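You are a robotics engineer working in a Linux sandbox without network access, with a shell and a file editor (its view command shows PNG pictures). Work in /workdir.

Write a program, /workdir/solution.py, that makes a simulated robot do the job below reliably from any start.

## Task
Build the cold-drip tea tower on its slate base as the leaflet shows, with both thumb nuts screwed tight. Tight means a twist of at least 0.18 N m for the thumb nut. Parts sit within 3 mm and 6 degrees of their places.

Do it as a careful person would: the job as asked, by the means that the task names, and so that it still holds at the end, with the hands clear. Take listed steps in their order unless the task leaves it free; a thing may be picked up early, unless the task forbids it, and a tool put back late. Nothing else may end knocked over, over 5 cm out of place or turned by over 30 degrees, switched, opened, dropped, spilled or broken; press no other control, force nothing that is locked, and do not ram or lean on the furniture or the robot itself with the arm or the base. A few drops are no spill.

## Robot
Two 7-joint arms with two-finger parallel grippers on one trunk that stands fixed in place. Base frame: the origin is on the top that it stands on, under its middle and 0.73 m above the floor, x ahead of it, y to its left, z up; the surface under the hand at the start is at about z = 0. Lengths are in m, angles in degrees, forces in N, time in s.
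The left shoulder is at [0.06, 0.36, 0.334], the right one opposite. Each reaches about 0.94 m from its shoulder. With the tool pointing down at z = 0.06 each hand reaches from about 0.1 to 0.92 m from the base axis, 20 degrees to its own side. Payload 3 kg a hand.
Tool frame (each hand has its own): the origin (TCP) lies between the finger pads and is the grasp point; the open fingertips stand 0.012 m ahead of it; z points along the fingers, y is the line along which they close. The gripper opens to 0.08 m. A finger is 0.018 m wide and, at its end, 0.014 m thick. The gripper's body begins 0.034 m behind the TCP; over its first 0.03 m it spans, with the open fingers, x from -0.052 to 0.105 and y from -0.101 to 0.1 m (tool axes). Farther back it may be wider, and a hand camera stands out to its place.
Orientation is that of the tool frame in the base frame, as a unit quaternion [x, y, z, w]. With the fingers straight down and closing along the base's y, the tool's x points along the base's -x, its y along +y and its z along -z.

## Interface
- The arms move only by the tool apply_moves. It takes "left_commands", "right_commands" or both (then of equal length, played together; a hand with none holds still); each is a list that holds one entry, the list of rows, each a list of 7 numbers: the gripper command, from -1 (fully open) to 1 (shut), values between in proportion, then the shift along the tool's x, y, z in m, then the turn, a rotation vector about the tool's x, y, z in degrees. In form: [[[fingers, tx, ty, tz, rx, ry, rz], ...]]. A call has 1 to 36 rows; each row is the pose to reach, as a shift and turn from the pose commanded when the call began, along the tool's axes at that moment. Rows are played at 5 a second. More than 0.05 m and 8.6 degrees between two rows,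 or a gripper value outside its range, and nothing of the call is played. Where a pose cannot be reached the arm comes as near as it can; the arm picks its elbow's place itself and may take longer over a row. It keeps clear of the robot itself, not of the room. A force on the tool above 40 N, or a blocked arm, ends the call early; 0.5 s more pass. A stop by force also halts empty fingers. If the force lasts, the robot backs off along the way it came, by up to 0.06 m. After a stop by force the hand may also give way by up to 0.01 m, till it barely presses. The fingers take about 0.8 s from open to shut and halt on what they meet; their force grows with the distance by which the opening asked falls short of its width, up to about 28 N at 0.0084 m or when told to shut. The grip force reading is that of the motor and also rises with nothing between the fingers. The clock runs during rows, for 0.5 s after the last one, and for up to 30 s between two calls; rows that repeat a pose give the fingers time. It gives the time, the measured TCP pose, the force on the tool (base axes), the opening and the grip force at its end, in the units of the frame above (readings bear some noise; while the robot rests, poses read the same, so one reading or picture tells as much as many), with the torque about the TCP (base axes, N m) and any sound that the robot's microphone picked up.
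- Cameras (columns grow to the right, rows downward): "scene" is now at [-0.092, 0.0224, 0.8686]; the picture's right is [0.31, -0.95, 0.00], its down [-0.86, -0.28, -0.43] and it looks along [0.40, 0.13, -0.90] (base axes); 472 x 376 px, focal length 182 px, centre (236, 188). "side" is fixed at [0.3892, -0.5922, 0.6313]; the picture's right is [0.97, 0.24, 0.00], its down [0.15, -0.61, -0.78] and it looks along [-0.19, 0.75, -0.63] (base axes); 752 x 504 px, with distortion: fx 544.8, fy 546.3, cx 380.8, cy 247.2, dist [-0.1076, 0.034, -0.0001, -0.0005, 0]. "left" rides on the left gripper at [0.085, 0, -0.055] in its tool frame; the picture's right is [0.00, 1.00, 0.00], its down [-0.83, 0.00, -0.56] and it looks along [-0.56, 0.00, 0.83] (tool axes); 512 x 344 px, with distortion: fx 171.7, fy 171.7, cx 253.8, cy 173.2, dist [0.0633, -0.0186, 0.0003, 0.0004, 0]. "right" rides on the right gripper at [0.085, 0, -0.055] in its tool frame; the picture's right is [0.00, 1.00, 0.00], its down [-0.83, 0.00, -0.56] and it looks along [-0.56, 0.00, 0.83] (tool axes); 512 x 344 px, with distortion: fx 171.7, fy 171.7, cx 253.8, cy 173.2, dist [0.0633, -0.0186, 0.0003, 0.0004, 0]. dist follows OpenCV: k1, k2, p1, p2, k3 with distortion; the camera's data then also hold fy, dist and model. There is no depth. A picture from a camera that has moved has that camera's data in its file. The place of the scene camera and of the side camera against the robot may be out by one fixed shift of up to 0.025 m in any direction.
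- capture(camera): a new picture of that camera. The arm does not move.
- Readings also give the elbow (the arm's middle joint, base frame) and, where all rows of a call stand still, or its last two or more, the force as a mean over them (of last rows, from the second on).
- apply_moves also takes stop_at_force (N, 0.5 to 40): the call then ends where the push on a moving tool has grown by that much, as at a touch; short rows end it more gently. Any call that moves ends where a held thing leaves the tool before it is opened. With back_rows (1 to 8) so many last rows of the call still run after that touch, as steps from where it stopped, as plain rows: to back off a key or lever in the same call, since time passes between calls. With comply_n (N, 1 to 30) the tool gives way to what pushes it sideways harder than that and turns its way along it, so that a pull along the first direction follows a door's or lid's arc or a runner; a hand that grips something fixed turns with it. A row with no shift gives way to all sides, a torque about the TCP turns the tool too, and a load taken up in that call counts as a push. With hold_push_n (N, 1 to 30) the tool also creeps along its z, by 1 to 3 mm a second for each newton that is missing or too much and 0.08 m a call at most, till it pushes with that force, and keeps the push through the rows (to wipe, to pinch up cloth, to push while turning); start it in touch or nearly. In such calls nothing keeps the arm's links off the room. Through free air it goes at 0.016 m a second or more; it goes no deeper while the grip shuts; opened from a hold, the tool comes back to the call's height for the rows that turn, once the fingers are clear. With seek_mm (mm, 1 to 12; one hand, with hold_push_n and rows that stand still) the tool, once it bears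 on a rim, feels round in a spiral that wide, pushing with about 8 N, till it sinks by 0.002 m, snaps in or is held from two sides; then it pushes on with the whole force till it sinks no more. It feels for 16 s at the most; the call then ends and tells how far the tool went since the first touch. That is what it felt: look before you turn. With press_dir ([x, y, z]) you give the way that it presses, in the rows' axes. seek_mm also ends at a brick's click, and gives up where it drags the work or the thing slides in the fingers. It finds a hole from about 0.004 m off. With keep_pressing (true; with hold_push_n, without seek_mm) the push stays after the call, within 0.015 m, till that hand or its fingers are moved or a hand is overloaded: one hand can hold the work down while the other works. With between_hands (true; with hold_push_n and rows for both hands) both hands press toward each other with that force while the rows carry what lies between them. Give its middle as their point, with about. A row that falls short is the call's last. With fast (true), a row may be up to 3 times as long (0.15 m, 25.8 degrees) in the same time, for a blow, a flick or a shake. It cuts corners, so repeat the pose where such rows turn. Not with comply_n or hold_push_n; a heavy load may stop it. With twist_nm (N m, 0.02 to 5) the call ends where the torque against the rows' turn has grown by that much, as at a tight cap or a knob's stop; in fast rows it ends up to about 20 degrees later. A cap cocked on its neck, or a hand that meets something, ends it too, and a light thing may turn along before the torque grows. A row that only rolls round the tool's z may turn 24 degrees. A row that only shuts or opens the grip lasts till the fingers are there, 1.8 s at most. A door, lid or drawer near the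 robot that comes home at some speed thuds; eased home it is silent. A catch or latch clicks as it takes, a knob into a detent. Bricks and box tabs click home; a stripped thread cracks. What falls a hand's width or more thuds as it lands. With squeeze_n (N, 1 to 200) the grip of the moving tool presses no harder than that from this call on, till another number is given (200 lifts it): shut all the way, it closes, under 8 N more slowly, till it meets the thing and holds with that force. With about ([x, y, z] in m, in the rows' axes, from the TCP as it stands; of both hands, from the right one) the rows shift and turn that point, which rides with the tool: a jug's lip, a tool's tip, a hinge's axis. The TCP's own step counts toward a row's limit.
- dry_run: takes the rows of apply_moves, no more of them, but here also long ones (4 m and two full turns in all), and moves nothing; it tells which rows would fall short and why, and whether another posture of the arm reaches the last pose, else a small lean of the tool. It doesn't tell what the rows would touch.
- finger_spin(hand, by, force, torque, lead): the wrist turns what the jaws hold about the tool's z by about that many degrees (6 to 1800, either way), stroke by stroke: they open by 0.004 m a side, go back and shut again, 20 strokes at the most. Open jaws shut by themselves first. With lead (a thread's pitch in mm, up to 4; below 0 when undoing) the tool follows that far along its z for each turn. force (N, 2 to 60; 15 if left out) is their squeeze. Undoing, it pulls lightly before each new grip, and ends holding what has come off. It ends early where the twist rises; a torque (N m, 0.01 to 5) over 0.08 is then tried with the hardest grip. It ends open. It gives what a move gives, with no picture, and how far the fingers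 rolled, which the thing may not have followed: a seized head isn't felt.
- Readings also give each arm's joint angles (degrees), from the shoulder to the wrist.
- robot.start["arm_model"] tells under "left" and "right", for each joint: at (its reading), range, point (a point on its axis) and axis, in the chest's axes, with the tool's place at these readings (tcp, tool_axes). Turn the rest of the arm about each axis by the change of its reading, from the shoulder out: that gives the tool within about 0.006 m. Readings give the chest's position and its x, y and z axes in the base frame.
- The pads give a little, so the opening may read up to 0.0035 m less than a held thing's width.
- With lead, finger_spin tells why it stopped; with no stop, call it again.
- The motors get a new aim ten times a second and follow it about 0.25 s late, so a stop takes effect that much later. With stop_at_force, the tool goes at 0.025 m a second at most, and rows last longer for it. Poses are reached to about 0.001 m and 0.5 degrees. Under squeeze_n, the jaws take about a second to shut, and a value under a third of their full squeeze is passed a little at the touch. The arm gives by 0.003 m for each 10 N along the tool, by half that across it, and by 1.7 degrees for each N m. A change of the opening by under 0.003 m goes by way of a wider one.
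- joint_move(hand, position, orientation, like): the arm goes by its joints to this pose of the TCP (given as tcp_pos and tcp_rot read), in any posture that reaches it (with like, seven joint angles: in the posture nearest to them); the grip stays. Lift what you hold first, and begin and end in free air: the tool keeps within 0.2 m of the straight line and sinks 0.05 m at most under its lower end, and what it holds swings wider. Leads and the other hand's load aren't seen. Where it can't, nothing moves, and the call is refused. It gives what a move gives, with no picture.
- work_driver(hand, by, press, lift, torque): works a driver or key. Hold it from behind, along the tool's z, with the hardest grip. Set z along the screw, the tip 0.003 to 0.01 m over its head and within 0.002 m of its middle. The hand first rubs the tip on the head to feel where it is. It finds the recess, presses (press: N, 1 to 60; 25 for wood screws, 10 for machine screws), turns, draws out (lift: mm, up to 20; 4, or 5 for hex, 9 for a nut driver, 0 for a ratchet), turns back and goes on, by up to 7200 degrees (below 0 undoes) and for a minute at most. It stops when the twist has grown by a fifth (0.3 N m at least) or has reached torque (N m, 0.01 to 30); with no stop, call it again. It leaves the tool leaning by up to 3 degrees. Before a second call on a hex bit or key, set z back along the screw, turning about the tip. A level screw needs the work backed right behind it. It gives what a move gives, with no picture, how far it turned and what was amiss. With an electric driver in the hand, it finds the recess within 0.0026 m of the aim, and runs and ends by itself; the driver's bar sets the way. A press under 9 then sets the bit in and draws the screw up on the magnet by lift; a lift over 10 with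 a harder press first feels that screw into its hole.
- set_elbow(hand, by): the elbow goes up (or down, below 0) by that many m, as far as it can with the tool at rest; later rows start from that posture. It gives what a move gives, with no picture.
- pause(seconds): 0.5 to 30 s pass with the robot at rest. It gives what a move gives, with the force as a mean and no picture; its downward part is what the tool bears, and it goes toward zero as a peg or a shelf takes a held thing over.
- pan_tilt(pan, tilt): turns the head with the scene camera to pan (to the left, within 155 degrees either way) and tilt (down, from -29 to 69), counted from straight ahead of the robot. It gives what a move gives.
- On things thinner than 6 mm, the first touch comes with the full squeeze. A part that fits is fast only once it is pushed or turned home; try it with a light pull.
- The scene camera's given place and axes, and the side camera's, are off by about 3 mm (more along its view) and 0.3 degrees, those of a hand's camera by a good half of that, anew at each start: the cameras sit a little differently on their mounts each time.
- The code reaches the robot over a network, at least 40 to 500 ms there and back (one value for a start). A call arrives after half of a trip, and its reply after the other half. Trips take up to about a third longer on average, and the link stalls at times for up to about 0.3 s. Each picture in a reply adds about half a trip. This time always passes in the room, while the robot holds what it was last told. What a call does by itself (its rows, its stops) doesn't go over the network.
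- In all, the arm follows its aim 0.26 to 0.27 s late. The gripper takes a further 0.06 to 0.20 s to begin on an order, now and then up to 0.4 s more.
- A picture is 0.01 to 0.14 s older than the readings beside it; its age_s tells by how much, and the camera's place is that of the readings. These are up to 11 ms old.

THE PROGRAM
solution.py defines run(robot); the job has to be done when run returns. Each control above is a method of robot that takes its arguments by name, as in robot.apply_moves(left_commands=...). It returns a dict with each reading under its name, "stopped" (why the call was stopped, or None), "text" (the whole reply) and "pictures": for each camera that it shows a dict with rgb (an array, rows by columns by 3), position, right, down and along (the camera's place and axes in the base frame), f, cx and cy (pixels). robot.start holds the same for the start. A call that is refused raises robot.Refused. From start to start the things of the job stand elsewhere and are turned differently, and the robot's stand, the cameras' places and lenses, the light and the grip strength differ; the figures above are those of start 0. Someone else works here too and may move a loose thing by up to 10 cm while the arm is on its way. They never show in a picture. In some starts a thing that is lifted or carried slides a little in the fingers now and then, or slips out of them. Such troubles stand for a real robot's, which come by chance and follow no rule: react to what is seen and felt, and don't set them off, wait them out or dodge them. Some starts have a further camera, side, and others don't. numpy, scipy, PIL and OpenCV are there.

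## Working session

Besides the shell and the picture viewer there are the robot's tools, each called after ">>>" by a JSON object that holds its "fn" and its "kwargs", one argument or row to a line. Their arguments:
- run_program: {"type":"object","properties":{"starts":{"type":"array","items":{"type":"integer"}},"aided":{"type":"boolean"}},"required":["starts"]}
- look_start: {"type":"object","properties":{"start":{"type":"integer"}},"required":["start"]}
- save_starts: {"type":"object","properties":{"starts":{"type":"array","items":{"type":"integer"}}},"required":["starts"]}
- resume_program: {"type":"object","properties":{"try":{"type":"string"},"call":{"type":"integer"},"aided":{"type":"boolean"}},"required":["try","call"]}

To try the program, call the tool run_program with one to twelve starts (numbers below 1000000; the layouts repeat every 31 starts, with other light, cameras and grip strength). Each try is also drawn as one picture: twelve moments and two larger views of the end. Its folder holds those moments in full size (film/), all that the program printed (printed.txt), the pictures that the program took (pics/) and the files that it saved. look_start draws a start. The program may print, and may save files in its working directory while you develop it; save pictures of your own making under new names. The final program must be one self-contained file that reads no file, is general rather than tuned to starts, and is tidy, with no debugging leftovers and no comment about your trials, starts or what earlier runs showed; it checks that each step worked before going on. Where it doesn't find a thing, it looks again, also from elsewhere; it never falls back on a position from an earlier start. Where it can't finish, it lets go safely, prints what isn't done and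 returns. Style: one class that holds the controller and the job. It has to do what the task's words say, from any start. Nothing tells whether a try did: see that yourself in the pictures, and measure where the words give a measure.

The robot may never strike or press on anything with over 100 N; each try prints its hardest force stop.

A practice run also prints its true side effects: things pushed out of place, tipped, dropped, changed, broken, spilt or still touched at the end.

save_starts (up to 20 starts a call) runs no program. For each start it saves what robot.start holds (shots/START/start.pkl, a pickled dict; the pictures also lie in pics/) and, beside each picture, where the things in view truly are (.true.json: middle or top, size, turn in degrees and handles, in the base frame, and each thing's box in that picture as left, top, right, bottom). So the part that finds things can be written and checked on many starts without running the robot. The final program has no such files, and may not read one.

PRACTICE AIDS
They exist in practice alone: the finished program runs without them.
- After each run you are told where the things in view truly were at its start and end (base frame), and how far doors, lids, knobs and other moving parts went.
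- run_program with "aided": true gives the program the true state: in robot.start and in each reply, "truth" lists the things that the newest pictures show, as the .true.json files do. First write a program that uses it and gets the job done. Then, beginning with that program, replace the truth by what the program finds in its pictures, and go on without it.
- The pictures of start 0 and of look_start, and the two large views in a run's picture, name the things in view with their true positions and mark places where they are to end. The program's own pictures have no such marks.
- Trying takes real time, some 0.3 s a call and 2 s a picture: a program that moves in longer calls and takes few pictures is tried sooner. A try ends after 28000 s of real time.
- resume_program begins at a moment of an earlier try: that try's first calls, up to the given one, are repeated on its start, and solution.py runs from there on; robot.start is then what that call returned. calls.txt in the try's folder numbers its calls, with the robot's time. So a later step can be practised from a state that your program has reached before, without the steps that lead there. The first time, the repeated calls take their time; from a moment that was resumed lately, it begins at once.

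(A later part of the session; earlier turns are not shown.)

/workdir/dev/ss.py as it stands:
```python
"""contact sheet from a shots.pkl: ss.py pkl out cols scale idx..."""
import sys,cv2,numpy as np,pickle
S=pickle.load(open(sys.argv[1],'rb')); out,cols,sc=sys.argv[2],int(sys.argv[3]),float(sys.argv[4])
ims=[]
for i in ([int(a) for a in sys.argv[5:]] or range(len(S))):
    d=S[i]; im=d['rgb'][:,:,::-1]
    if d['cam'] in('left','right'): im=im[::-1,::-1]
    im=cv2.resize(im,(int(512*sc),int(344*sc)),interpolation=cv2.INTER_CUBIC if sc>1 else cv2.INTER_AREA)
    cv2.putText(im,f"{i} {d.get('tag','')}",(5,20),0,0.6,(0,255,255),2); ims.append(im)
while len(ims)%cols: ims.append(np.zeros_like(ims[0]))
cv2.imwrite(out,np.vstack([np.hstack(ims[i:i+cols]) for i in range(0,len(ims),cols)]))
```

```bash
cd /workdir && cat dev/aided1.py dev/fake.py dev/truth.py dev/sheet.py dev/pr.sh; ls runs/006_start11 runs/006_start11/film; python dev/truth.py 11; cat runs/006_start11/printed.txt | head -150
```

```text
import pickle, time
SL=0.016; YS=-1
PARTS={ # radius, height, grasp height, grip width, opening
 'carafe':(.036,.08,.075,.046,.07),'pillar':(.0135,.09,.087,.027,.05),'yoke':(.039,.014,.0145,.015,.034),
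 'thumb nut':(.0135,.021,.016,.027,.05),'leaf chamber':(.0295,.068,.058,.048,.07),'filter':(.021,.078,.078,.01,.035),
 'drip valve':(.027,.04,.032,.054,.078),'water globe':(.036,.074,.069,.05,.075),'globe lid':(.028,.027,.027,.018,.045)}
class Aided(TeaTower):
    def log(s,h,tag):
        p,R=s.pose(h); st=s.state
        print(f"{st['t']:6.1f} {h[0]} {tag:14s} p",np.round(p*1000,1),'e',np.round((p-s.aim[h][0])*1000,1),np.round(Rotation.from_matrix(s.aim[h][1].T@R).as_rotvec(degrees=True),1),'F',st[h+'_force'],'T',st[h+'_ft_torque'],'w',st[h+'_grip_width'],st[h+'_gripper_force'],'q',np.round(st[h+'_joint angles']).astype(int))
    def call(s,control,**a):
        r=super().call(control,**a)
        extra={k:v for k,v in r.items() if k not in s.robot.start and 'joints allow' not in k}
        if r['stopped'] or extra: print('   >>',control,r['stopped'],extra)
        return r
    def cap(s,c,tag=''):
        o=s.call('capture',camera=c); d=dict(o['pictures'][c]); d['tag']=tag; d['cam']=c; d['truth']=o.get('truth')
        for h in HANDS: d[h+'_pose']=s.pose(h); d[h+'_w']=s.state[h+'_grip_width']
        s.shots.append(d); return d
    def solids(s,hand,skip=None,pq=None):
        out=s.robot_solids(hand,pq)
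        for t in s.T:
            if t is skip: continue
            x,y,_=t['centre']; z0,z1=t['foot_top_z']; a=np.radians(t['yaw']); u=np.array([np.cos(a),np.sin(a)])
            if t['name']=='slate base':
                out+=[(x,y,t['yaw'],.1,.06,0,0,.02)]+[(x+k*.07*u[0],y+k*.07*u[1],0,0,0,.004,0,.139) for k in(-1,1)]
            elif t['name']=='leaflet':
                for z in np.arange(0,.26,.0265): out.append((x+z*.28,y,t['yaw'],.21,.0965-z*.28,0,0,z+.0265))
            elif t['name']=='yoke': out+=[(x,y,t['yaw'],.07,0,.017,z0,z1),(x,y,0,0,0,.039,z0,z1)]
            else: out.append((x,y,0,0,0,t['size'][0]/2,z0,z1))
        return out
    def go(s,h,p,yaw,lean=0,skip=None):
        p=np.array(p,float); t0=time.time()
        way=s.route(h,p,yaw,lean,s.solids(h,skip)); 
        if way is None: raise RuntimeError(f'no route {h} {p} {yaw}')
        pred=s.follow(h,s.joints(h),way)[-1]; t1=time.time()-t0
        r=s.play(h,way); s.log(h,f'go{len(way)} {t1:.1f}s'); print('      pred dq',np.round(np.degrees(s.joints(h)-pred)).astype(int), 'zmax',round(max(w[0][2] for w in way),2))
        if not r and abs(s.state[h+'_joint angles'][4])>12: s.call('set_elbow',hand=h,by=0.2); s.log(h,'elbow')
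        return r
    def park(s,h):
        p=np.array([0.3,0.64*SIDE[h],0.36])
        if np.linalg.norm(s.aim[h][0]-p)>0.02:
            s.go(h,p,s.bearing(h,p)); s.call('set_elbow',hand=h,by=0.2); s.log(h,'elbow')
    def grip(s,h,w,**k):
        s.opening[h]=w; s.play(h,[s.aim[h]],**k)
    def options(s,h,pts,opening,skip,yaws,lean):
        n=len(yaws); gap=np.full(n,1.); room=np.full(n,90.)
        o=HANDS[h=='left']; pp=np.array([[0.3,0.64*SIDE[o],0.36]]); pq=s.posture(o,pp,s.bearing(o,pp),np.zeros(1))[0]
        so=s.solids(h,skip,pq)
        for p in pts:
            P=np.broadcast_to(p,(n,3))
            q,r=s.posture(h,P,yaws,np.full(n,lean)); room=np.minimum(room,r); gap=np.minimum(gap,s.clearance(h,q,so,opening))
        return np.where((room>3),np.minimum(gap,0.03)+0.0003*np.minimum(room,15)-0.00002*np.abs(s.twist(h,np.broadcast_to(pts[0],(n,3)),yaws)),-1),gap
    def place(s,t,xy,foot,inspect=True):
        name=t['name']; r,hh,gz,gw,op=PARTS[name]; print('=====',name)
        yaws=np.arange(0,360,10.); g=np.array([*t['centre'][:2],gz]); d=np.array([*xy,foot+gz]); pyaws=yaws
        top=0.139 if name in('pillar','yoke','thumb nut','carafe') else foot+0.03
        if name=='filter': top=foot+0.068
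        hover=top+0.012-foot
        if name=='yoke':
            yaws=t['yaw']+np.array([0,180.]); pyaws=s.base['yaw']+np.array([0,180.]); k=np.sign(np.sin(np.radians(t['yaw'])))*0+YS
            g=g+k*0.0325*np.column_stack([-np.sin(np.radians(yaws)),np.cos(np.radians(yaws)),0*yaws]); d=d+k*0.0325*np.column_stack([-np.sin(np.radians(pyaws)),np.cos(np.radians(pyaws)),0*pyaws])
        best=None
        for h in HANDS:
            a,ga=s.options(h,[g,g+0.1*UP],op,t,yaws,0); b,gb=s.options(h,[d+0.002*UP,d+hover*UP],gw+0.012,t,pyaws,0)
            sc=min(a.max(),0.02)+min(b.max(),0.01)+0.1*a.max()+0.1*b.max()
            if best is None or sc>best[0]: best=(sc,h,a.argmax(),b.argmax(),ga[a.argmax()],gb[b.argmax()])
        print(best); _,h,i,j,_,_=best; o=HANDS[h=='left']
        if name=='yoke': g=g[i]; d=d[j]
        s.park(o); s.opening[h]=op
        s.go(h,g+0.1*UP,yaws[i]); s.cap(h,name+' look'); s.log(h,'cap')
        s.slide(h,g+0.03*UP); s.cap(h,name+' near')
        s.slide(h,g,step=0.008); s.log(h,'down'); s.cap(h,name+' at'); s.log(h,'cap')
        s.grip(h,0); s.log(h,'shut')
        s.slide(h,g+0.04*UP,step=0.01); s.call('pause',seconds=1); s.log(h,'lift'); s.cap(h,name+' held')
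        R=s.aim[h][1]; c=np.array([*t['centre'][:2],0])-g
        s.load[h]=[(*(R.T@(c+[0,0,z])),r) for z in np.linspace(min(r,hh/2),hh-min(r,hh/2),4)]
        if name=='yoke': s.load[h]=[(*(R.T@(c+[0,0,.007])+[k,0,0]),.017) for k in(-.07,-.04,0,.04,.07)]
        if inspect:
            P=np.array([0.38,0.08*SIDE[h],0.4]); s.go(h,P,-90*SIDE[h],skip=t)
            for lean,dz in((-56,0.03-hh/2),):
                s.go(o,P+[0,0.085*SIDE[o],dz],-90*SIDE[o],lean,skip=t); s.cap(o,name+' side')
            s.go(o,P+[0,0.085*SIDE[o],-0.04-gz],-90*SIDE[o],-60,skip=t) if foot<0.13 else None
            s.cap(o,name+' under'); s.park(o)
        s.go(h,d+hover*UP,pyaws[j],skip=t); s.cap(h,name+' hover'); s.log(h,'cap')
        r1=s.slide(h,d+(hover-0.022)*UP,step=0.0015,stop_at_force=3); s.log(h,'enter')
        if not r1: r1=s.slide(h,d-0.015*UP,step=0.002,stop_at_force=3); s.log(h,'seat')
        s.cap(h,name+' seated'); print('   FOOT',s.pose(h)[0][2]-gz)
        if name=='thumb nut':
            for _ in range(3):
                rep=s.call('finger_spin',hand=h,by=1800,torque=0.25,lead=1.5); s.aim[h]=s.pose(h); print(rep['text'][-600:]); s.log(h,'spin')
                s.opening[h]=s.state[h+'_grip_width']
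                if rep['stopped']: break
        foot=s.pose(h)[0][2]-gz
        s.grip(h,gw+0.014); s.load[h]=None
        s.slide(h,s.aim[h][0]+0.06*UP,step=0.012); s.cap(h,name+' placed'); print([x for x in s.state['truth'] if x['name'] in(name,'slate base')])
        t['centre']=[*xy,0]; t['foot_top_z']=[foot,foot+hh]
        if name=='yoke': t['yaw']=s.base['yaw']
    def run(s):
        s.shots=[]; s.T=[dict(t) for t in s.robot.start['truth']]
        get=lambda n:[t for t in s.T if t['name']==n]
        s.base=b=get('slate base')[0]; c=np.array(b['centre'][:2]); u=np.array([np.cos(np.radians(b['yaw'])),np.sin(np.radians(b['yaw']))])
        try:
            s.place(get('carafe')[0],c,SL)
            for k in(0,1): s.place(get('pillar')[k],c+u*.07*(2*k-1),SL,k==0)
            s.place(get('yoke')[0],c,SL+.09)
            for k in(0,1): s.place(get('thumb nut')[k],c+u*.07*(2*k-1),SL+.104,k==0)
            s.place(get('leaf chamber')[0],c,SL+.104-.02)
            z=get('leaf chamber')[0]['foot_top_z']
            s.place(get('filter')[0],c,z[0]+.003)
            s.place(get('drip valve')[0],c,z[1]-.008)
            s.place(get('water globe')[0],c,get('drip valve')[0]['foot_top_z'][1]-.008)
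            s.place(get('globe lid')[0],c,get('water globe')[0]['foot_top_z'][1]-.004)
        finally:
            pickle.dump(s.shots,open('shots.pkl','wb'))
def run(robot):
    np.set_printoptions(suppress=True,linewidth=200)
    Aided(robot).run()
"""kinematic stand-in for offline planner checks"""
import pickle,numpy as np,sys
sys.path.insert(0,'/workdir/dev')
from scipy.spatial.transform import Rotation
from truth import layout
class Fake:
    class Refused(Exception): pass
    def __init__(s,n,T):
        s.start=pickle.load(open(f'/workdir/shots/{n}/start.pkl','rb')); s.start['truth']=layout(n); s.st=dict(s.start); s.k=T(s); s.calls=0
    def apply_moves(s,**a):
        s.calls+=1
        for h in('left','right'):
            if h+'_commands' not in a: continue
            rows=np.array(a[h+'_commands'][0]); assert len(rows)<=36
            p=np.array(s.st[h+'_tcp_pos']);R=Rotation.from_quat(s.st[h+'_tcp_rot']).as_matrix(); q=np.radians(s.st[h+'_joint angles'])[None]
            lp,lR=p,R
            for r in rows:
                P=p+R@r[1:4];Q=R@Rotation.from_rotvec(r[4:],degrees=True).as_matrix()
                assert np.linalg.norm(P-lp)<=0.0501 and np.degrees(Rotation.from_matrix(lR.T@Q).magnitude())<=8.6,(P-lp,np.degrees(Rotation.from_matrix(lR.T@Q).magnitude()))
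                lp,lR=P,Q; q,room=s.k.solve(h,q,P[None],Q[None],3)
                if room[0]<0: print('FAKE: short',h,P,room,np.degrees(q).round())
            s.st.update({h+'_tcp_pos':P.tolist(),h+'_tcp_rot':Rotation.from_matrix(Q).as_quat().tolist(),h+'_joint angles':np.degrees(q[0]).tolist(),h+'_grip_width':0.04*(1-rows[-1,0])}); s.st['t']+=0.2*len(rows)+0.8
        return s.st
    def capture(s,camera): return s.st
    def pause(s,seconds): return s.st
    def set_elbow(s,hand,by):
        p=np.array([s.st[hand+'_tcp_pos']]);R=Rotation.from_quat(s.st[hand+'_tcp_rot']).as_matrix(); y,l=s.k.yaw_and_lean(R)
        s.st[hand+'_joint angles']=np.degrees(s.k.posture(hand,p,np.array([y]),np.array([l]))[0][0]).tolist(); return s.st
    def finger_spin(s,**a): return dict(s.st,stopped='x',text='')
import pickle,json,glob,numpy as np
def layout(s):
    th={}
    for f in sorted(glob.glob(f'/workdir/shots/{s}/pics/*.true.json')):
        for t in json.load(open(f))['things']:
            th[(t['name'],tuple(t['centre']))]=t
    return list(th.values())
import sys,cv2,numpy as np,glob
def sheet(files,out,cols=2,sc=2,rot=False):
    ims=[]
    for f in files:
        im=cv2.imread(f)
        if rot: im=im[::-1,::-1]
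        im=cv2.resize(im,(int(512*sc),int(344*sc)),interpolation=cv2.INTER_CUBIC)
        cv2.putText(im,f.split('/')[-1],(5,20),0,0.6,(0,255,255),2); ims.append(im)
    while len(ims)%cols: ims.append(np.zeros_like(ims[0]))
    cv2.imwrite(out,np.vstack([np.hstack(ims[i:i+cols]) for i in range(0,len(ims),cols)]))
if __name__=='__main__':
    d,out,cols,sc,rot=sys.argv[1:6]
    fs=[]
    for n in sys.argv[6:]: fs+=sorted(glob.glob(f'{d}/pics/{int(n):03d}_*.png'))
    if not sys.argv[6:]: fs=sorted(glob.glob(f'{d}/pics/*.png'))
    sheet(fs,out,int(cols),float(sc),rot=='1')
#!/bin/bash
grep -v -E "capture None|set_elbow None|apply_moves None|pause None" $1/printed.txt | sed -E "s/\{'stopped in row.*//; s/; the commanded pose now.*//; s/the force on the tool changed by as much as was asked/TOUCH/; s/  +/ /g"
runs/006_start11:
calls.txt
film
film.png
pics
printed.txt
shots.pkl
solution.py

runs/006_start11/film:
00_0s.png
01_28s.png
02_62s.png
03_94s.png
04_124s.png
05_157s.png
06_201s.png
07_255s.png
08_378s.png
09_655s.png
10_830s.png
11_993s.png
===== carafe
(np.float64(0.035838319928210315), 'left', np.int64(26), np.int64(32), np.float64(0.03665239234828157), np.float64(0.020239646715060053))
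   2.8 r go9 0.0s       p [ 299.7 -640.1  360.7] e [-0.3 -0.1  0.7] [-0.1  0.  -0. ] F [0.2, -0.9, 0.2] T [0.02, 0.02, -0.01] w 0.0798 0.0 q [-37 -34 -11 146  -6  67   6]
      pred dq [0 0 0 0 0 0 0] zmax 0.36
   >> set_elbow None {'right hand out of reach, approached as far as the arm can': 'row 1'}
   3.8 r elbow          p [ 299.8 -640.1  360.7] e [-0.2 -0.1  0.7] [-0.1  0.  -0. ] F [0.0, 0.1, -0.2] T [0.02, 0.0, -0.01] w 0.0798 0.0 q [-37 -34 -11 146  -6  67   6]
   8.1 l go17 0.0s      p [ 196.6 -170.7  174.4] e [-0.4  0.3 -0.6] [-0.1  0.1  0.3] F [0.4, 0.2, -0.3] T [0.03, -0.01, -0.01] w 0.0698 0.1 q [ 51  14  25 127  -9  40 -18]
      pred dq [-1  0  1  0 -1  0  0] zmax 0.25
   >> capture None {'taken': ''}
   8.1 l cap            p [ 196.6 -170.7  174.4] e [-0.4  0.3 -0.6] [-0.1  0.1  0.3] F [0.4, 0.2, -0.3] T [0.03, -0.01, -0.01] w 0.0698 0.1 q [ 51  14  25 127  -9  40 -18]
   >> capture None {'taken': ''}
  11.7 l down           p [ 196.7 -171.2   74.9] e [-0.3 -0.2 -0.1] [0.  0.  0.1] F [0.0, -0.6, 0.7] T [-0.02, -0.02, -0.01] w 0.0698 0.1 q [ 55  27  19 127 -18  29 -12]
   >> capture None {'taken': ''}
  11.7 l cap            p [ 196.7 -171.2   74.9] e [-0.3 -0.2 -0.1] [0.  0.  0.1] F [0.0, -0.6, 0.7] T [-0.02, -0.02, -0.01] w 0.0698 0.1 q [ 55  27  19 127 -18  29 -12]
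   >> apply_moves None {'left_mean force': [-0.38, 0.61, 2.26], 'right_mean force': [0.03, -0.07, 0.07]}
  13.9 l shut           p [ 197.  -171.8   76. ] e [ 0.  -0.8  1. ] [-0.2  0.   0.1] F [-0.6, 0.5, 3.2] T [-0.01, -0.01, 0.01] w 0.0474 27.6 q [ 55  27  19 127 -18  29 -12]
   >> pause None {'left_mean force': [0.11, -0.09, -1.33], 'right_mean force': [-0.19, 0.02, 0.03]}
  17.1 l lift           p [ 196.5 -170.9  114.6] e [-0.5  0.1 -0.4] [-0.2  0.   0.2] F [-0.4, -0.1, -1.1] T [-0.01, 0.01, 0.0] w 0.0474 26.5 q [ 53  22  22 128 -15  33 -14]
   >> capture None {'taken': ''}
  22.4 l go21 0.1s      p [380.   80.  399.7] e [-0.  -0.  -0.3] [0.  0.2 0.2] F [-0.3, 0.6, -0.6] T [0.05, -0.02, 0.01] w 0.0469 27.4 q [ 34 -24   7 133   3  71 -51]
      pred dq [ 2  0 -2  0 -1  0  1] zmax 0.4
  28.4 r go26 0.1s      p [380.5  -4.1 390.6] e [0.5 0.9 0.6] [-0.1 -0.1 -0. ] F [-0.5, -0.3, 0.2] T [0.01, 0.0, -0.03] w 0.0798 0.1 q [ 74 -31 -30 150  57  28 -93]
      pred dq [-1  1  1  0  1  1 -1] zmax 0.39
   >> set_elbow None {'right hand out of reach, approached as far as the arm can': 'row 1'}
  29.5 r elbow          p [380.8  -4.4 390.7] e [0.8 0.6 0.7] [-0.1 -0.   0.1] F [-0.5, 0.5, -0.2] T [-0.01, -0.01, 0.04] w 0.0798 0.1 q [ 69 -30 -26 150  61  30 -95]
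   >> capture None {'taken': ''}
  31.5 r go4 0.0s       p [379.5  -4.7 285.9] e [-0.5  0.3  0.9] [ 0.3 -0.2 -0.1] F [0.6, 0.6, -0.3] T [-0.01, -0.02, 0.0] w 0.0798 0.1 q [  79  -19  -38  151   91   32 -129]
      pred dq [-2  0  2  0  1  1  0] zmax 0.37
   >> set_elbow None {'right hand out of reach, approached as far as the arm can': 'row 1'}
  33.0 r elbow          p [379.9  -5.1 285.8] e [-0.1 -0.1  0.8] [ 0.2 -0.1 -0. ] F [-0.6, 0.7, -0.2] T [0.04, -0.01, 0.0] w 0.0798 0.0 q [  57  -15  -17  152   93   38 -129]
   >> capture None {'taken': ''}
  39.3 r go26 0.1s      p [ 299.8 -640.   360.5] e [-0.2  0.   0.5] [-0.2  0.1  0.1] F [-0.4, 0.7, 0.6] T [0.0, 0.02, 0.0] w 0.0798 0.2 q [-51 -33   1 146   1  67  -1]
      pred dq [0 0 0 0 0 0 0] zmax 0.36
   >> set_elbow None {'right hand out of reach, approached as far as the arm can': 'row 1'}
  40.3 r elbow          p [ 300.3 -639.8  360.3] e [0.3 0.2 0.3] [0.  0.1 0. ] F [-1.0, 0.3, 0.1] T [-0.01, 0.01, 0.0] w 0.0798 0.1 q [-51 -33   2 146   1  67  -1]
  43.4 l go12 0.0s      p [324.6 -70.9 225.8] e [-0.4 -0.9 -0.2] [ 0.1 -0.   0.1] F [0.9, -0.2, -1.1] T [0.0, -0.01, 0.01] w 0.0469 27.3 q [ 34   1  24 134   0  45  19]
      pred dq [0 0 0 0 0 0 0] zmax 0.39
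   >> capture None {'taken': ''}
  43.4 l cap            p [324.6 -70.9 225.8] e [-0.4 -0.9 -0.2] [ 0.1 -0.   0.1] F [0.9, -0.2, -1.1] T [0.0, -0.01, 0.01] w 0.0469 27.3 q [ 34   1  24 134   0  45  19]
  47.5 l enter          p [324.8 -70.6 203.7] e [-0.2 -0.6 -0.3] [0.1 0.1 0.1] F [0.3, 0.3, -1.6] T [0.0, -0.01, 0.02] w 0.0469 27.2 q [ 34   4  24 135  -2  41  20]
   >> apply_moves stopped in row 20 (left hand): the force on the tool changed by as much as was asked; the commanded pose now lies on the row's line, as far along as the tool got {'stopped in row 20 (left hand)': "the force on the tool changed by as much as was asked; the commanded pose now lies on the row's line, as far along as the tool got"}
  60.1 l seat           p [325.1 -70.7  96.5] e [0. 0. 0.] [0. 0. 0.] F [0.4, 0.3, 0.8] T [0.02, -0.04, 0.01] w 0.0469 27.0 q [ 37  19  20 136 -13  27  28]
   >> capture None {'taken': ''}
   FOOT 0.021500000000000005
   >> apply_moves None {'left_mean force': [0.05, -0.21, 0.37], 'right_mean force': [0.05, 0.29, 0.04]}
   >> capture None {'taken': ''}
[{'name': 'slate base', 'centre': [0.325, -0.07, 0.07], 'size': [0.2, 0.12, 0.139], 'yaw': -90.0, 'tilt': 0, 'foot_top_z': [0.0, 0.139]}, {'name': 'carafe', 'centre': [0.324, -0.071, 0.06], 'size': [0.072, 0.072, 0.08], 'yaw': 173.0, 'tilt': 0, 'foot_top_z': [0.02, 0.1]}]
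===== pillar
(np.float64(0.030746428415026537), 'right', np.int64(7), np.int64(5), np.float64(0.015727734926795245), np.float64(0.0035071806404956933))
  70.8 l go30 0.1s      p [297.  640.2 361.5] e [-3.   0.2  1.5] [ 0.2 -0.1  0.2] F [0.5, -0.1, -0.8] T [0.03, 0.01, 0.0] w 0.0599 0.0 q [-24 -37 -23 146 -14  69  12]
      pred dq [ 0 -1  0  0  0  0  0] zmax 0.36
   >> set_elbow None {'left hand out of reach, approached as far as the arm can': 'row 1'}
  72.2 l elbow          p [297.2 639.9 361.3] e [-2.8 -0.1  1.3] [ 0.2 -0.1 -0.3] F [-0.4, -0.5, 0.2] T [0.0, 0.0, 0.01] w 0.0599 0.1 q [-34 -35 -14 147  -9  68   8]
   >> set_elbow None {'left hand out of reach, approached as far as the arm can': 'row 1'}
  73.2 l elbow          p [297.2 640.  361.4] e [-2.8  0.   1.4] [ 0.2 -0.1 -0.3] F [-0.5, -0.5, 1.1] T [0.0, -0.01, 0.0] w 0.0599 0.0 q [-34 -35 -14 147  -9  68   8]
  83.5 r go43 0.1s      p [315.8 272.7 188.8] e [-0.2  0.7  1.8] [ 0.   0.2 -0. ] F [1.2, -0.9, -0.3] T [0.0, 0.0, 0.02] w 0.0501 0.0 q [ 33  41  44  93 -32  59  16]
      pred dq [ 1  0 -1  0  1  0  0] zmax 0.36
   >> set_elbow None {'right hand out of reach, approached as far as the arm can': 'row 1'}
  85.3 r elbow          p [316.1 272.5 189.3] e [0.1 0.5 2.3] [-0.2  0.   0.1] F [1.2, 0.0, -0.2] T [0.01, -0.02, 0.02] w 0.0501 0.0 q [63 32  6 95 -4 54  0]
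   >> capture None {'taken': ''}
  85.3 r cap            p [316.1 272.5 189.3] e [0.1 0.5 2.3] [-0.2  0.   0.1] F [1.2, 0.0, -0.2] T [0.01, -0.02, 0.02] w 0.0501 0.0 q [63 32  6 95 -4 54  0]
   >> capture None {'taken': ''}
  88.9 r down           p [316.  272.7  89. ] e [0.  0.7 2. ] [-0.  0. -0.] F [0.3, 0.5, -0.3] T [-0.01, 0.0, -0.02] w 0.0501 0.1 q [63 41  6 95 -5 44  1]
   >> capture None {'taken': ''}
  88.9 r cap            p [316.  272.7  89. ] e [0.  0.7 2. ] [-0.  0. -0.] F [0.3, 0.5, -0.3] T [-0.01, 0.0, -0.02] w 0.0501 0.1 q [63 41  6 95 -5 44  1]
   >> apply_moves None {'left_mean force': [-0.12, -0.05, -0.1], 'right_mean force': [-0.08, 0.21, 0.07]}
  90.5 r shut           p [316.1 272.7  89.2] e [0.1 0.7 2.2] [0.  0.  0.1] F [0.2, 0.1, 0.1] T [0.02, -0.02, 0.0] w 0.0261 26.9 q [63 41  6 95 -5 44  1]
   >> pause None {'left_mean force': [-0.09, -0.08, 0.2], 'right_mean force': [0.07, 0.03, -0.09]}
  93.7 r lift           p [315.9 272.3 128.3] e [-0.1  0.3  1.3] [0.  0.  0.1] F [-0.6, 0.5, 0.1] T [-0.02, 0.01, 0.01] w 0.0261 27.1 q [64 37  4 96 -3 47  0]
   >> capture None {'taken': ''}
  99.4 r go23 0.1s      p [380.  -79.4 400.8] e [-0.   0.6  0.8] [-0.   0.2 -0.2] F [0.2, -0.1, 0.2] T [0.0, 0.05, 0.0] w 0.0261 27.1 q [ 46 -24  -4 133  -2  71 -47]
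      pred dq [0 0 0 0 0 0 0] zmax 0.4
 105.4 l go26 0.1s      p [379.9   5.2 384.9] e [-0.1  0.2 -0.1] [-0.2  0.   0. ] F [0.0, -0.5, -0.4] T [-0.01, 0.01, -0.03] w 0.0599 0.0 q [ 86 -36 -41 152  47  21 -87]
      pred dq [ 1 -1 -1  0 -1 -1  1] zmax 0.38
   >> set_elbow None {'left hand out of reach, approached as far as the arm can': 'row 1'}
 107.0 l elbow          p [379.8   5.2 384.4] e [-0.2  0.2 -0.6] [-0.3  0.  -0.1] F [0.7, 0.0, -0.3] T [-0.01, 0.02, 0.01] w 0.0599 0.0 q [  56  -27  -14  149   69   35 -100]
   >> capture None {'taken': ''}
 109.0 l go5 0.0s       p [379.7   4.9 272.6] e [-0.3 -0.1 -0.4] [-0.2  0.3  0.3] F [0.2, 1.0, 0.1] T [-0.05, 0.03, -0.03] w 0.0599 0.1 q [  60  -14  -20  152   95   38 -132]
      pred dq [-1  0  1  0  0  0  0] zmax 0.37
   >> set_elbow None {'left hand out of reach, approached as far as the arm can': 'row 1'}
 110.0 l elbow          p [379.8   5.  272.8] e [-0.2  0.  -0.2] [-0.2  0.3  0.3] F [0.3, -0.7, 0.5] T [0.01, 0.03, -0.03] w 0.0599 0.0 q [  60  -14  -20  152   95   38 -131]
   >> capture None {'taken': ''}
 116.4 l go26 0.1s      p [296.8 639.6 361.2] e [-3.2 -0.4  1.2] [ 0.4 -0.2 -0.3] F [-0.8, 0.0, 0.5] T [-0.01, 0.01, -0.02] w 0.0599 0.0 q [-51 -34   1 147   1  67  -1]
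      pred dq [-1 -1  0  0  0  0  0] zmax 0.36
   >> set_elbow None {'left hand out of reach, approached as far as the arm can': 'row 1'}
 117.4 l elbow          p [297.2 639.4 361.2] e [-2.8 -0.6  1.2] [ 0.2 -0.1 -0.1] F [-0.6, 0.1, 0.5] T [-0.01, 0.0, -0.01] w 0.0599 0.0 q [-51 -34   1 147   1  67  -1]
 120.2 r go10 0.0s      p [324.5  -0.3 239.6] e [-0.5 -0.3  1.6] [-0.   0.1 -0.2] F [0.6, 0.3, -0.6] T [0.0, 0.0, -0.01] w 0.0261 27.4 q [ 45 -10   9 144   2  45   2]
      pred dq [-1  0  1  0  0  0 -1] zmax 0.39
   >> capture None {'taken': ''}
 120.2 r cap            p [324.5  -0.3 239.6] e [-0.5 -0.3  1.6] [-0.   0.1 -0.2] F [0.6, 0.3, -0.6] T [0.0, 0.0, -0.01] w 0.0261 27.4 q [ 45 -10   9 144   2  45   2]
 124.1 r enter          p [324.8   0.1 217.5] e [-0.2  0.1  1.5] [-0.   0.1 -0.3] F [0.1, 0.4, -0.4] T [0.01, 0.02, 0.04] w 0.0261 27.2 q [ 45  -7   9 146   2  42   2]
   >> apply_moves stopped in row 20 (right hand): the force on the tool changed by as much as was asked; the commanded pose now lies on the row's line, as far along as the tool got {'stopped in row 20 (right hand)': "the force on the tool changed by as much as was asked; the commanded pose now lies on the row's line, as far along as the tool got"}
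 136.8 r seat           p [325.3   0.8 109.3] e [0. 0. 0.] [0. 0. 0.] F [0.1, 0.6, 0.9] T [0.04, -0.04, 0.01] w 0.0261 27.2 q [ 44   9   9 147  -3  24   6]
   >> capture None {'taken': ''}
   FOOT 0.0223
   >> apply_moves None {'left_mean force': [0.1, -0.11, -0.29], 'right_mean force': [0.12, -0.12, -0.14]}
   >> capture None {'taken': ''}
[{'name': 'slate base', 'centre': [0.325, -0.07, 0.07], 'size': [0.2, 0.12, 0.139], 'yaw': -90.0, 'tilt': 0, 'foot_top_z': [0.0, 0.139]}, {'name': 'pillar', 'centre': [0.325, 0.0, 0.065], 'size': [0.027, 0.027, 0.09], 'yaw': 133.0, 'tilt': 0, 'foot_top_z': [0.02, 0.11]}, {'name': 'pillar', 'centre': [0.447, -0.197, 0.045], 'size': [0.027, 0.027, 0.09], 'yaw': -86.0, 'tilt': 0, 'foot_top_z': [0.0, 0.09]}]
===== pillar
(np.float64(0.03220263503196499), 'left', np.int64(30), np.int64(30), np.float64(0.049447992297859934), np.float64(0.003507180640495643))
 146.6 r go27 0.1s      p [ 295.5 -640.   358.2] e [-4.5  0.  -1.8] [-0.4  0.3  0.4] F [-1.0, 0.3, -0.3] T [0.01, 0.0, -0.06] w 0.0409 0.0 q [-17 -39 -29 146 -18  70  16]
      pred dq [-1  0  0  0  0  0  0] zmax 0.36
   >> set_elbow None {'right hand out of reach, approached as far as the arm can': 'row 1'}
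 148.2 r elbow          p [ 295.6 -639.8  358. ] e [-4.4  0.2 -2. ] [-0.2  0.4  0.1] F [1.0, 0.1, -0.2] T [0.0, 0.02, -0.02] w 0.0409 0.0 q [-39 -34 -10 147  -6  67   5]
   >> set_elbow None {'right hand out of reach, approached as far as the arm can': 'row 1'}
 149.2 r elbow          p [ 295.5 -639.9  358.2] e [-4.5  0.1 -1.8] [-0.2  0.4  0.3] F [-0.2, -0.6, 0.7] T [-0.01, 0.02, -0.01] w 0.0409 0.2 q [-39 -34 -10 147  -6  67   5]
 158.3 l go38 0.1s      p [ 448.6 -196.9  187.7] e [1.6 0.1 0.7] [-0.4 -0.  -0.2] F [0.4, 0.0, 0.1] T [0.0, 0.0, 0.04] w 0.05 0.1 q [ 22  39  40  95 -29  57  12]
      pred dq [ 1  0 -1  0  0  0  0] zmax 0.36
   >> set_elbow None {'left hand out of reach, approached as far as the arm can': 'row 1'}
 159.7 l elbow          p [ 448.1 -196.7  187.8] e [1.1 0.3 0.8] [-0.3 -0.1 -0.3] F [0.3, 0.6, 0.2] T [0.03, 0.03, -0.02] w 0.05 0.1 q [ 36  33  23  96 -16  54   5]
   >> capture None {'taken': ''}
 159.7 l cap            p [ 448.1 -196.7  187.8] e [1.1 0.3 0.8] [-0.3 -0.1 -0.3] F [0.3, 0.6, 0.2] T [0.03, 0.03, -0.02] w 0.05 0.1 q [ 36  33  23  96 -16  54   5]
   >> capture None {'taken': ''}
 163.4 l down           p [ 447.8 -197.1   88.3] e [ 0.8 -0.1  1.3] [-0.3 -0.1 -0.3] F [0.2, 0.4, 0.4] T [0.02, 0.02, 0.04] w 0.05 0.0 q [ 38  43  20  96 -20  45   7]
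   >> capture None {'taken': ''}
 163.4 l cap            p [ 447.8 -197.1   88.3] e [ 0.8 -0.1  1.3] [-0.3 -0.1 -0.3] F [0.2, 0.4, 0.4] T [0.02, 0.02, 0.04] w 0.05 0.0 q [ 38  43  20  96 -20  45   7]
   >> apply_moves None {'left_mean force': [0.09, 0.1, 0.09], 'right_mean force': [-0.14, -0.34, 0.13]}
 165.2 l shut           p [ 448.  -196.9   88.5] e [1.  0.1 1.5] [-0.4 -0.2 -0.3] F [-0.6, -0.4, 0.3] T [0.02, -0.02, 0.02] w 0.0262 27.2 q [ 38  43  20  96 -20  45   7]
   >> pause None {'left_mean force': [0.06, -0.03, -0.32], 'right_mean force': [-0.15, 0.18, -0.11]}
 168.3 l lift           p [ 447.8 -196.7  128.9] e [0.8 0.3 1.9] [-0.3 -0.1 -0.2] F [0.1, 0.4, 0.3] T [0.0, -0.04, 0.02] w 0.0262 26.6 q [ 37  39  21  96 -18  48   6]
   >> capture None {'taken': ''}
 172.8 l go16 0.2s      p [ 325.2 -139.7  239.8] e [0.2 0.3 1.8] [-0.5 -0.1 -0.3] F [-0.2, 0.4, -0.7] T [-0.02, 0.01, 0.0] w 0.0262 26.7 q [ 34  10  28 121  -7  50   7]
      pred dq [ 1  0 -1  0  0  0  0] zmax 0.26
   >> capture None {'taken': ''}
 172.8 l cap            p [ 325.2 -139.7  239.8] e [0.2 0.3 1.8] [-0.5 -0.1 -0.3] F [-0.2, 0.4, -0.7] T [-0.02, 0.01, 0.0] w 0.0262 26.7 q [ 34  10  28 121  -7  50   7]
 176.9 l enter          p [ 325.3 -140.3  217.5] e [ 0.3 -0.3  1.5] [-0.3 -0.1 -0.2] F [0.5, -0.9, -0.6] T [0.01, -0.04, -0.02] w 0.0262 27.0 q [ 35  13  28 122  -9  47   8]
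   >> apply_moves stopped in row 21 (left hand): the force on the tool changed by as much as was asked; the commanded pose now lies on the row's line, as far along as the tool got {'stopped in row 21 (left hand)': "the force on the tool changed by as much as was asked; the commanded pose now lies on the row's line, as far along as the tool got"}
 189.7 l seat           p [ 325.7 -140.9  108.5] e [0. 0. 0.] [0. 0. 0.] F [0.4, -0.3, 0.4] T [0.01, 0.0, -0.03] w 0.0262 26.2 q [ 38  25  23 123 -18  34  15]
   >> capture None {'taken': ''}
   FOOT 0.021500000000000005
   >> apply_moves None {'left_mean force': [-0.03, 0.08, 0.01], 'right_mean force': [0.06, -0.17, 0.15]}
   >> capture None {'taken': ''}
[{'name': 'slate base', 'centre': [0.325, -0.07, 0.07], 'size': [0.2, 0.12, 0.139], 'yaw': -90.0, 'tilt': 0, 'foot_top_z': [0.0, 0.139]}, {'name': 'pillar', 'centre': [0.325, 0.0, 0.065], 'size': [0.027, 0.027, 0.09], 'yaw': 133.0, 'tilt': 0, 'foot_top_z': [0.02, 0.11]}, {'name': 'pillar', 'centre': [0.325, -0.14, 0.065], 'size': [0.027, 0.027, 0.09], 'yaw': -86.0, 'tilt': 0, 'foot_top_z': [0.02, 0.11]}]
===== yoke
(np.float64(0.03464083059758944), 'right', np.int64(1), np.int64(1), np.float64(0.04686176702624228), np.float64(0.008999999999999848))
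 201.2 l go36 0.2s      p [300.  641.1 357.8] e [ 0.   1.1 -2.2] [ 0.1  0.4 -0.1] F [0.5, -0.7, 0.3] T [0.03, 0.05, 0.02] w 0.041 0.1 q [-28 -35 -19 146 -11  68  10]
      pred dq [0 1 0 0 0 0 0] zmax 0.36
   >> set_elbow None {'left hand out of reach, approached as far as the arm can': 'row 1'}
 202.6 l elbow          p [300.1 641.2 357.7] e [ 0.1  1.2 -2.3] [ 0.   0.5 -0.1] F [0.0, -0.7, 0.6] T [0.0, 0.0, 0.02] w 0.041 0.1 q [-40 -33  -8 146  -5  67   4]
 214.1 r go48 0.5s      p [504.9 234.8 118.9] e [-0.6  0.5  4.4] [-0.1 -0.4  0.3] F [0.2, 0.0, 0.0] T [0.01, 0.01, 0.02] w 0.0339 0.1 q [ 34  53  27  75 -25  57 -22]
      pred dq [ 0 -1 -1  0  1  0  0] zmax 0.36
   >> set_elbow None {'right hand out of reach, approached as far as the arm can': 'row 1'}
 215.3 r elbow          p [505.1 234.3 118.9] e [-0.4  0.   4.4] [-0.1 -0.4  0.4] F [-0.8, 0.2, -0.8] T [0.02, -0.01, 0.02] w 0.0339 0.2 q [ 37  52  22  76 -21  56 -24]
   >> capture None {'taken': ''}
 215.3 r cap            p [505.1 234.3 118.9] e [-0.4  0.   4.4] [-0.1 -0.4  0.4] F [-0.8, 0.2, -0.8] T [0.02, -0.01, 0.02] w 0.0339 0.2 q [ 37  52  22  76 -21  56 -24]
   >> capture None {'taken': ''}
 219.0 r down           p [504.9 236.   17.9] e [-0.6  1.7  3.4] [-0.3 -0.4  0.3] F [-0.2, -0.5, -1.3] T [0.01, 0.0, -0.01] w 0.0339 0.2 q [ 39  62  20  72 -23  50 -23]
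   >> capture None {'taken': ''}
 219.0 r cap            p [504.9 236.   17.9] e [-0.6  1.7  3.4] [-0.3 -0.4  0.3] F [-0.2, -0.5, -1.3] T [0.01, 0.0, -0.01] w 0.0339 0.2 q [ 39  62  20  72 -23  50 -23]
   >> apply_moves None {'left_mean force': [-0.02, 0.05, -0.09], 'right_mean force': [0.12, 0.28, 0.28]}
```

View /workdir/start0/pics/000_side.png

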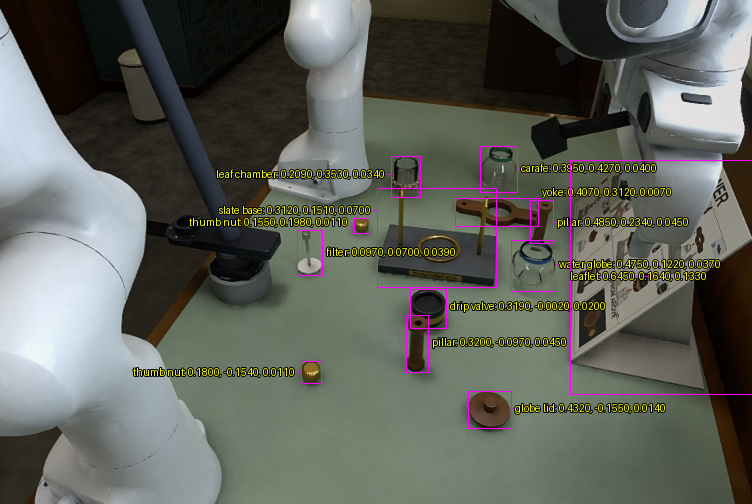

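```bash
cd /workdir && python dev/ss.py runs/006_start11/shots.pkl tmp/a.png 4 0.95 0 1 2 3 4 5 6 7 9 10 11 12 13 14 15 16 && python dev/ss.py runs/006_start11/shots.pkl tmp/b.png 4 0.95 25 26 27 28 34 35 36 37 38 39 40 41 50 51 52 53 && python dev/ss.py runs/006_start11/shots.pkl tmp/c.png 4 0.95 56 57 59 60 62 65 68 69 71 74 77 78 80 83 87 92; ls start0/pics pics; sed -n 150,400p runs/006_start11/printed.txt | grep -E "FOOT|=====|spin|name" | cut -c1-420
```

```text
pics:

start0/pics:
000_left.json
000_left.png
000_right.json
000_right.png
000_scene.json
000_scene.png
000_side.json
000_side.png
   FOOT 0.0978
[{'name': 'slate base', 'centre': [0.325, -0.07, 0.07], 'size': [0.2, 0.12, 0.139], 'yaw': -90.0, 'tilt': 0, 'foot_top_z': [0.0, 0.139]}, {'name': 'yoke', 'centre': [0.464, 0.199, 0.007], 'size': [0.174, 0.078, 0.014], 'yaw': -97.0, 'tilt': 0, 'foot_top_z': [0.0, 0.014]}]
===== thumb nut
   FOOT 0.139
   >> finger_spin None {'left_mean force': [0.19, 0.1, 0.13], 'right_mean force': [-0.03, 0.14, 0.11], 'fingers rolled': 1080.0, 'strokes': 7}
 377.4 l spin           p [323.1   0.8 152.4] e [0. 0. 0.] [0. 0. 0.] F [-0.6, -0.5, 0.7] T [0.01, 0.03, 0.02] w 0.0419 0.1 q [  23    2   30  147   -1   32 -186]
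   >> finger_spin None {'left_mean force': [0.14, -0.02, -0.08], 'right_mean force': [0.01, -0.14, -0.15], 'fingers rolled': 900.0, 'strokes': 6}
 439.8 l spin           p [323.4   0.2 149.3] e [0. 0. 0.] [0. 0. 0.] F [0.3, 0.1, -0.3] T [0.01, -0.03, -0.02] w 0.0409 0.1 q [  21    3   32  147   -3   31 -185]
   >> finger_spin None {'left_mean force': [0.08, -0.18, -0.23], 'right_mean force': [0.09, 0.02, -0.07], 'fingers rolled': 702.0, 'strokes': 6}
 503.6 l spin           p [323.    1.6 148. ] e [0. 0. 0.] [0. 0. 0.] F [-0.1, 0.1, -0.3] T [0.01, 0.01, 0.02] w 0.0402 0.2 q [  23    2   30  148   -2   31 -108]
[{'name': 'slate base', 'centre': [0.324, -0.068, 0.07], 'size': [0.2, 0.12, 0.139], 'yaw': -90.0, 'tilt': 0, 'foot_top_z': [0.0, 0.139]}, {'name': 'thumb nut', 'centre': [0.323, 0.002, 0.134], 'size': [0.027, 0.027, 0.021], 'yaw': -145.0, 'tilt': 0, 'foot_top_z': [0.124, 0.145]}, {'name': 'thumb nut', 'centre': [0.351, -0.221, 0.011], 'size': [0.027, 0.027, 0.021], 'yaw': 53.0, 'tilt': 0, 'foot_top_z': [0.0, 0.021]}
===== thumb nut
   FOOT 0.1376
   >> finger_spin None {'left_mean force': [0.02, -0.42, -0.47], 'right_mean force': [-0.01, 0.12, 0.07], 'fingers rolled': 1130.0, 'strokes': 7}
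 593.0 l spin           p [ 322.7 -138.5  150.1] e [0. 0. 0.] [0. 0. 0.] F [-0.6, -0.2, -0.3] T [0.0, -0.02, 0.0] w 0.041 0.1 q [   4   34   60  122  -43   47 -200]
   >> finger_spin None {'left_mean force': [-0.01, 0.22, 0.27], 'right_mean force': [0.0, 0.05, -0.1], 'fingers rolled': 900.0, 'strokes': 6}
 655.3 l spin           p [ 321.3 -139.   148.4] e [0. 0. 0.] [0. 0. 0.] F [0.2, 0.0, -0.6] T [-0.02, 0.0, -0.02] w 0.041 0.1 q [   2   37   63  122  -46   49 -199]
   >> finger_spin the twist at the wrist rose to the torque asked for {'left_mean force': [-0.08, -0.03, 0.06], 'right_mean force': [-0.07, 0.04, -0.2], 'fingers rolled': 426.0, 'strokes': 5}
 702.6 l spin           p [ 319.6 -139.1  147.4] e [0. 0. 0.] [0. 0. 0.] F [0.4, 0.4, 0.2] T [-0.01, 0.04, -0.01] w 0.0404 0.1 q [  17   26   46  124  -30   41 -100]
[{'name': 'slate base', 'centre': [0.321, -0.069, 0.07], 'size': [0.2, 0.12, 0.139], 'yaw': -92.0, 'tilt': 0, 'foot_top_z': [0.0, 0.139]}, {'name': 'thumb nut', 'centre': [0.323, 0.001, 0.134], 'size': [0.027, 0.027, 0.021], 'yaw': -147.0, 'tilt': 0, 'foot_top_z': [0.124, 0.145]}, {'name': 'thumb nut', 'centre': [0.319, -0.139, 0.134], 'size': [0.027, 0.027, 0.021], 'yaw': -125.0, 'tilt': 0, 'foot_top_z': [0.124, 0.1
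===== leaf chamber
```

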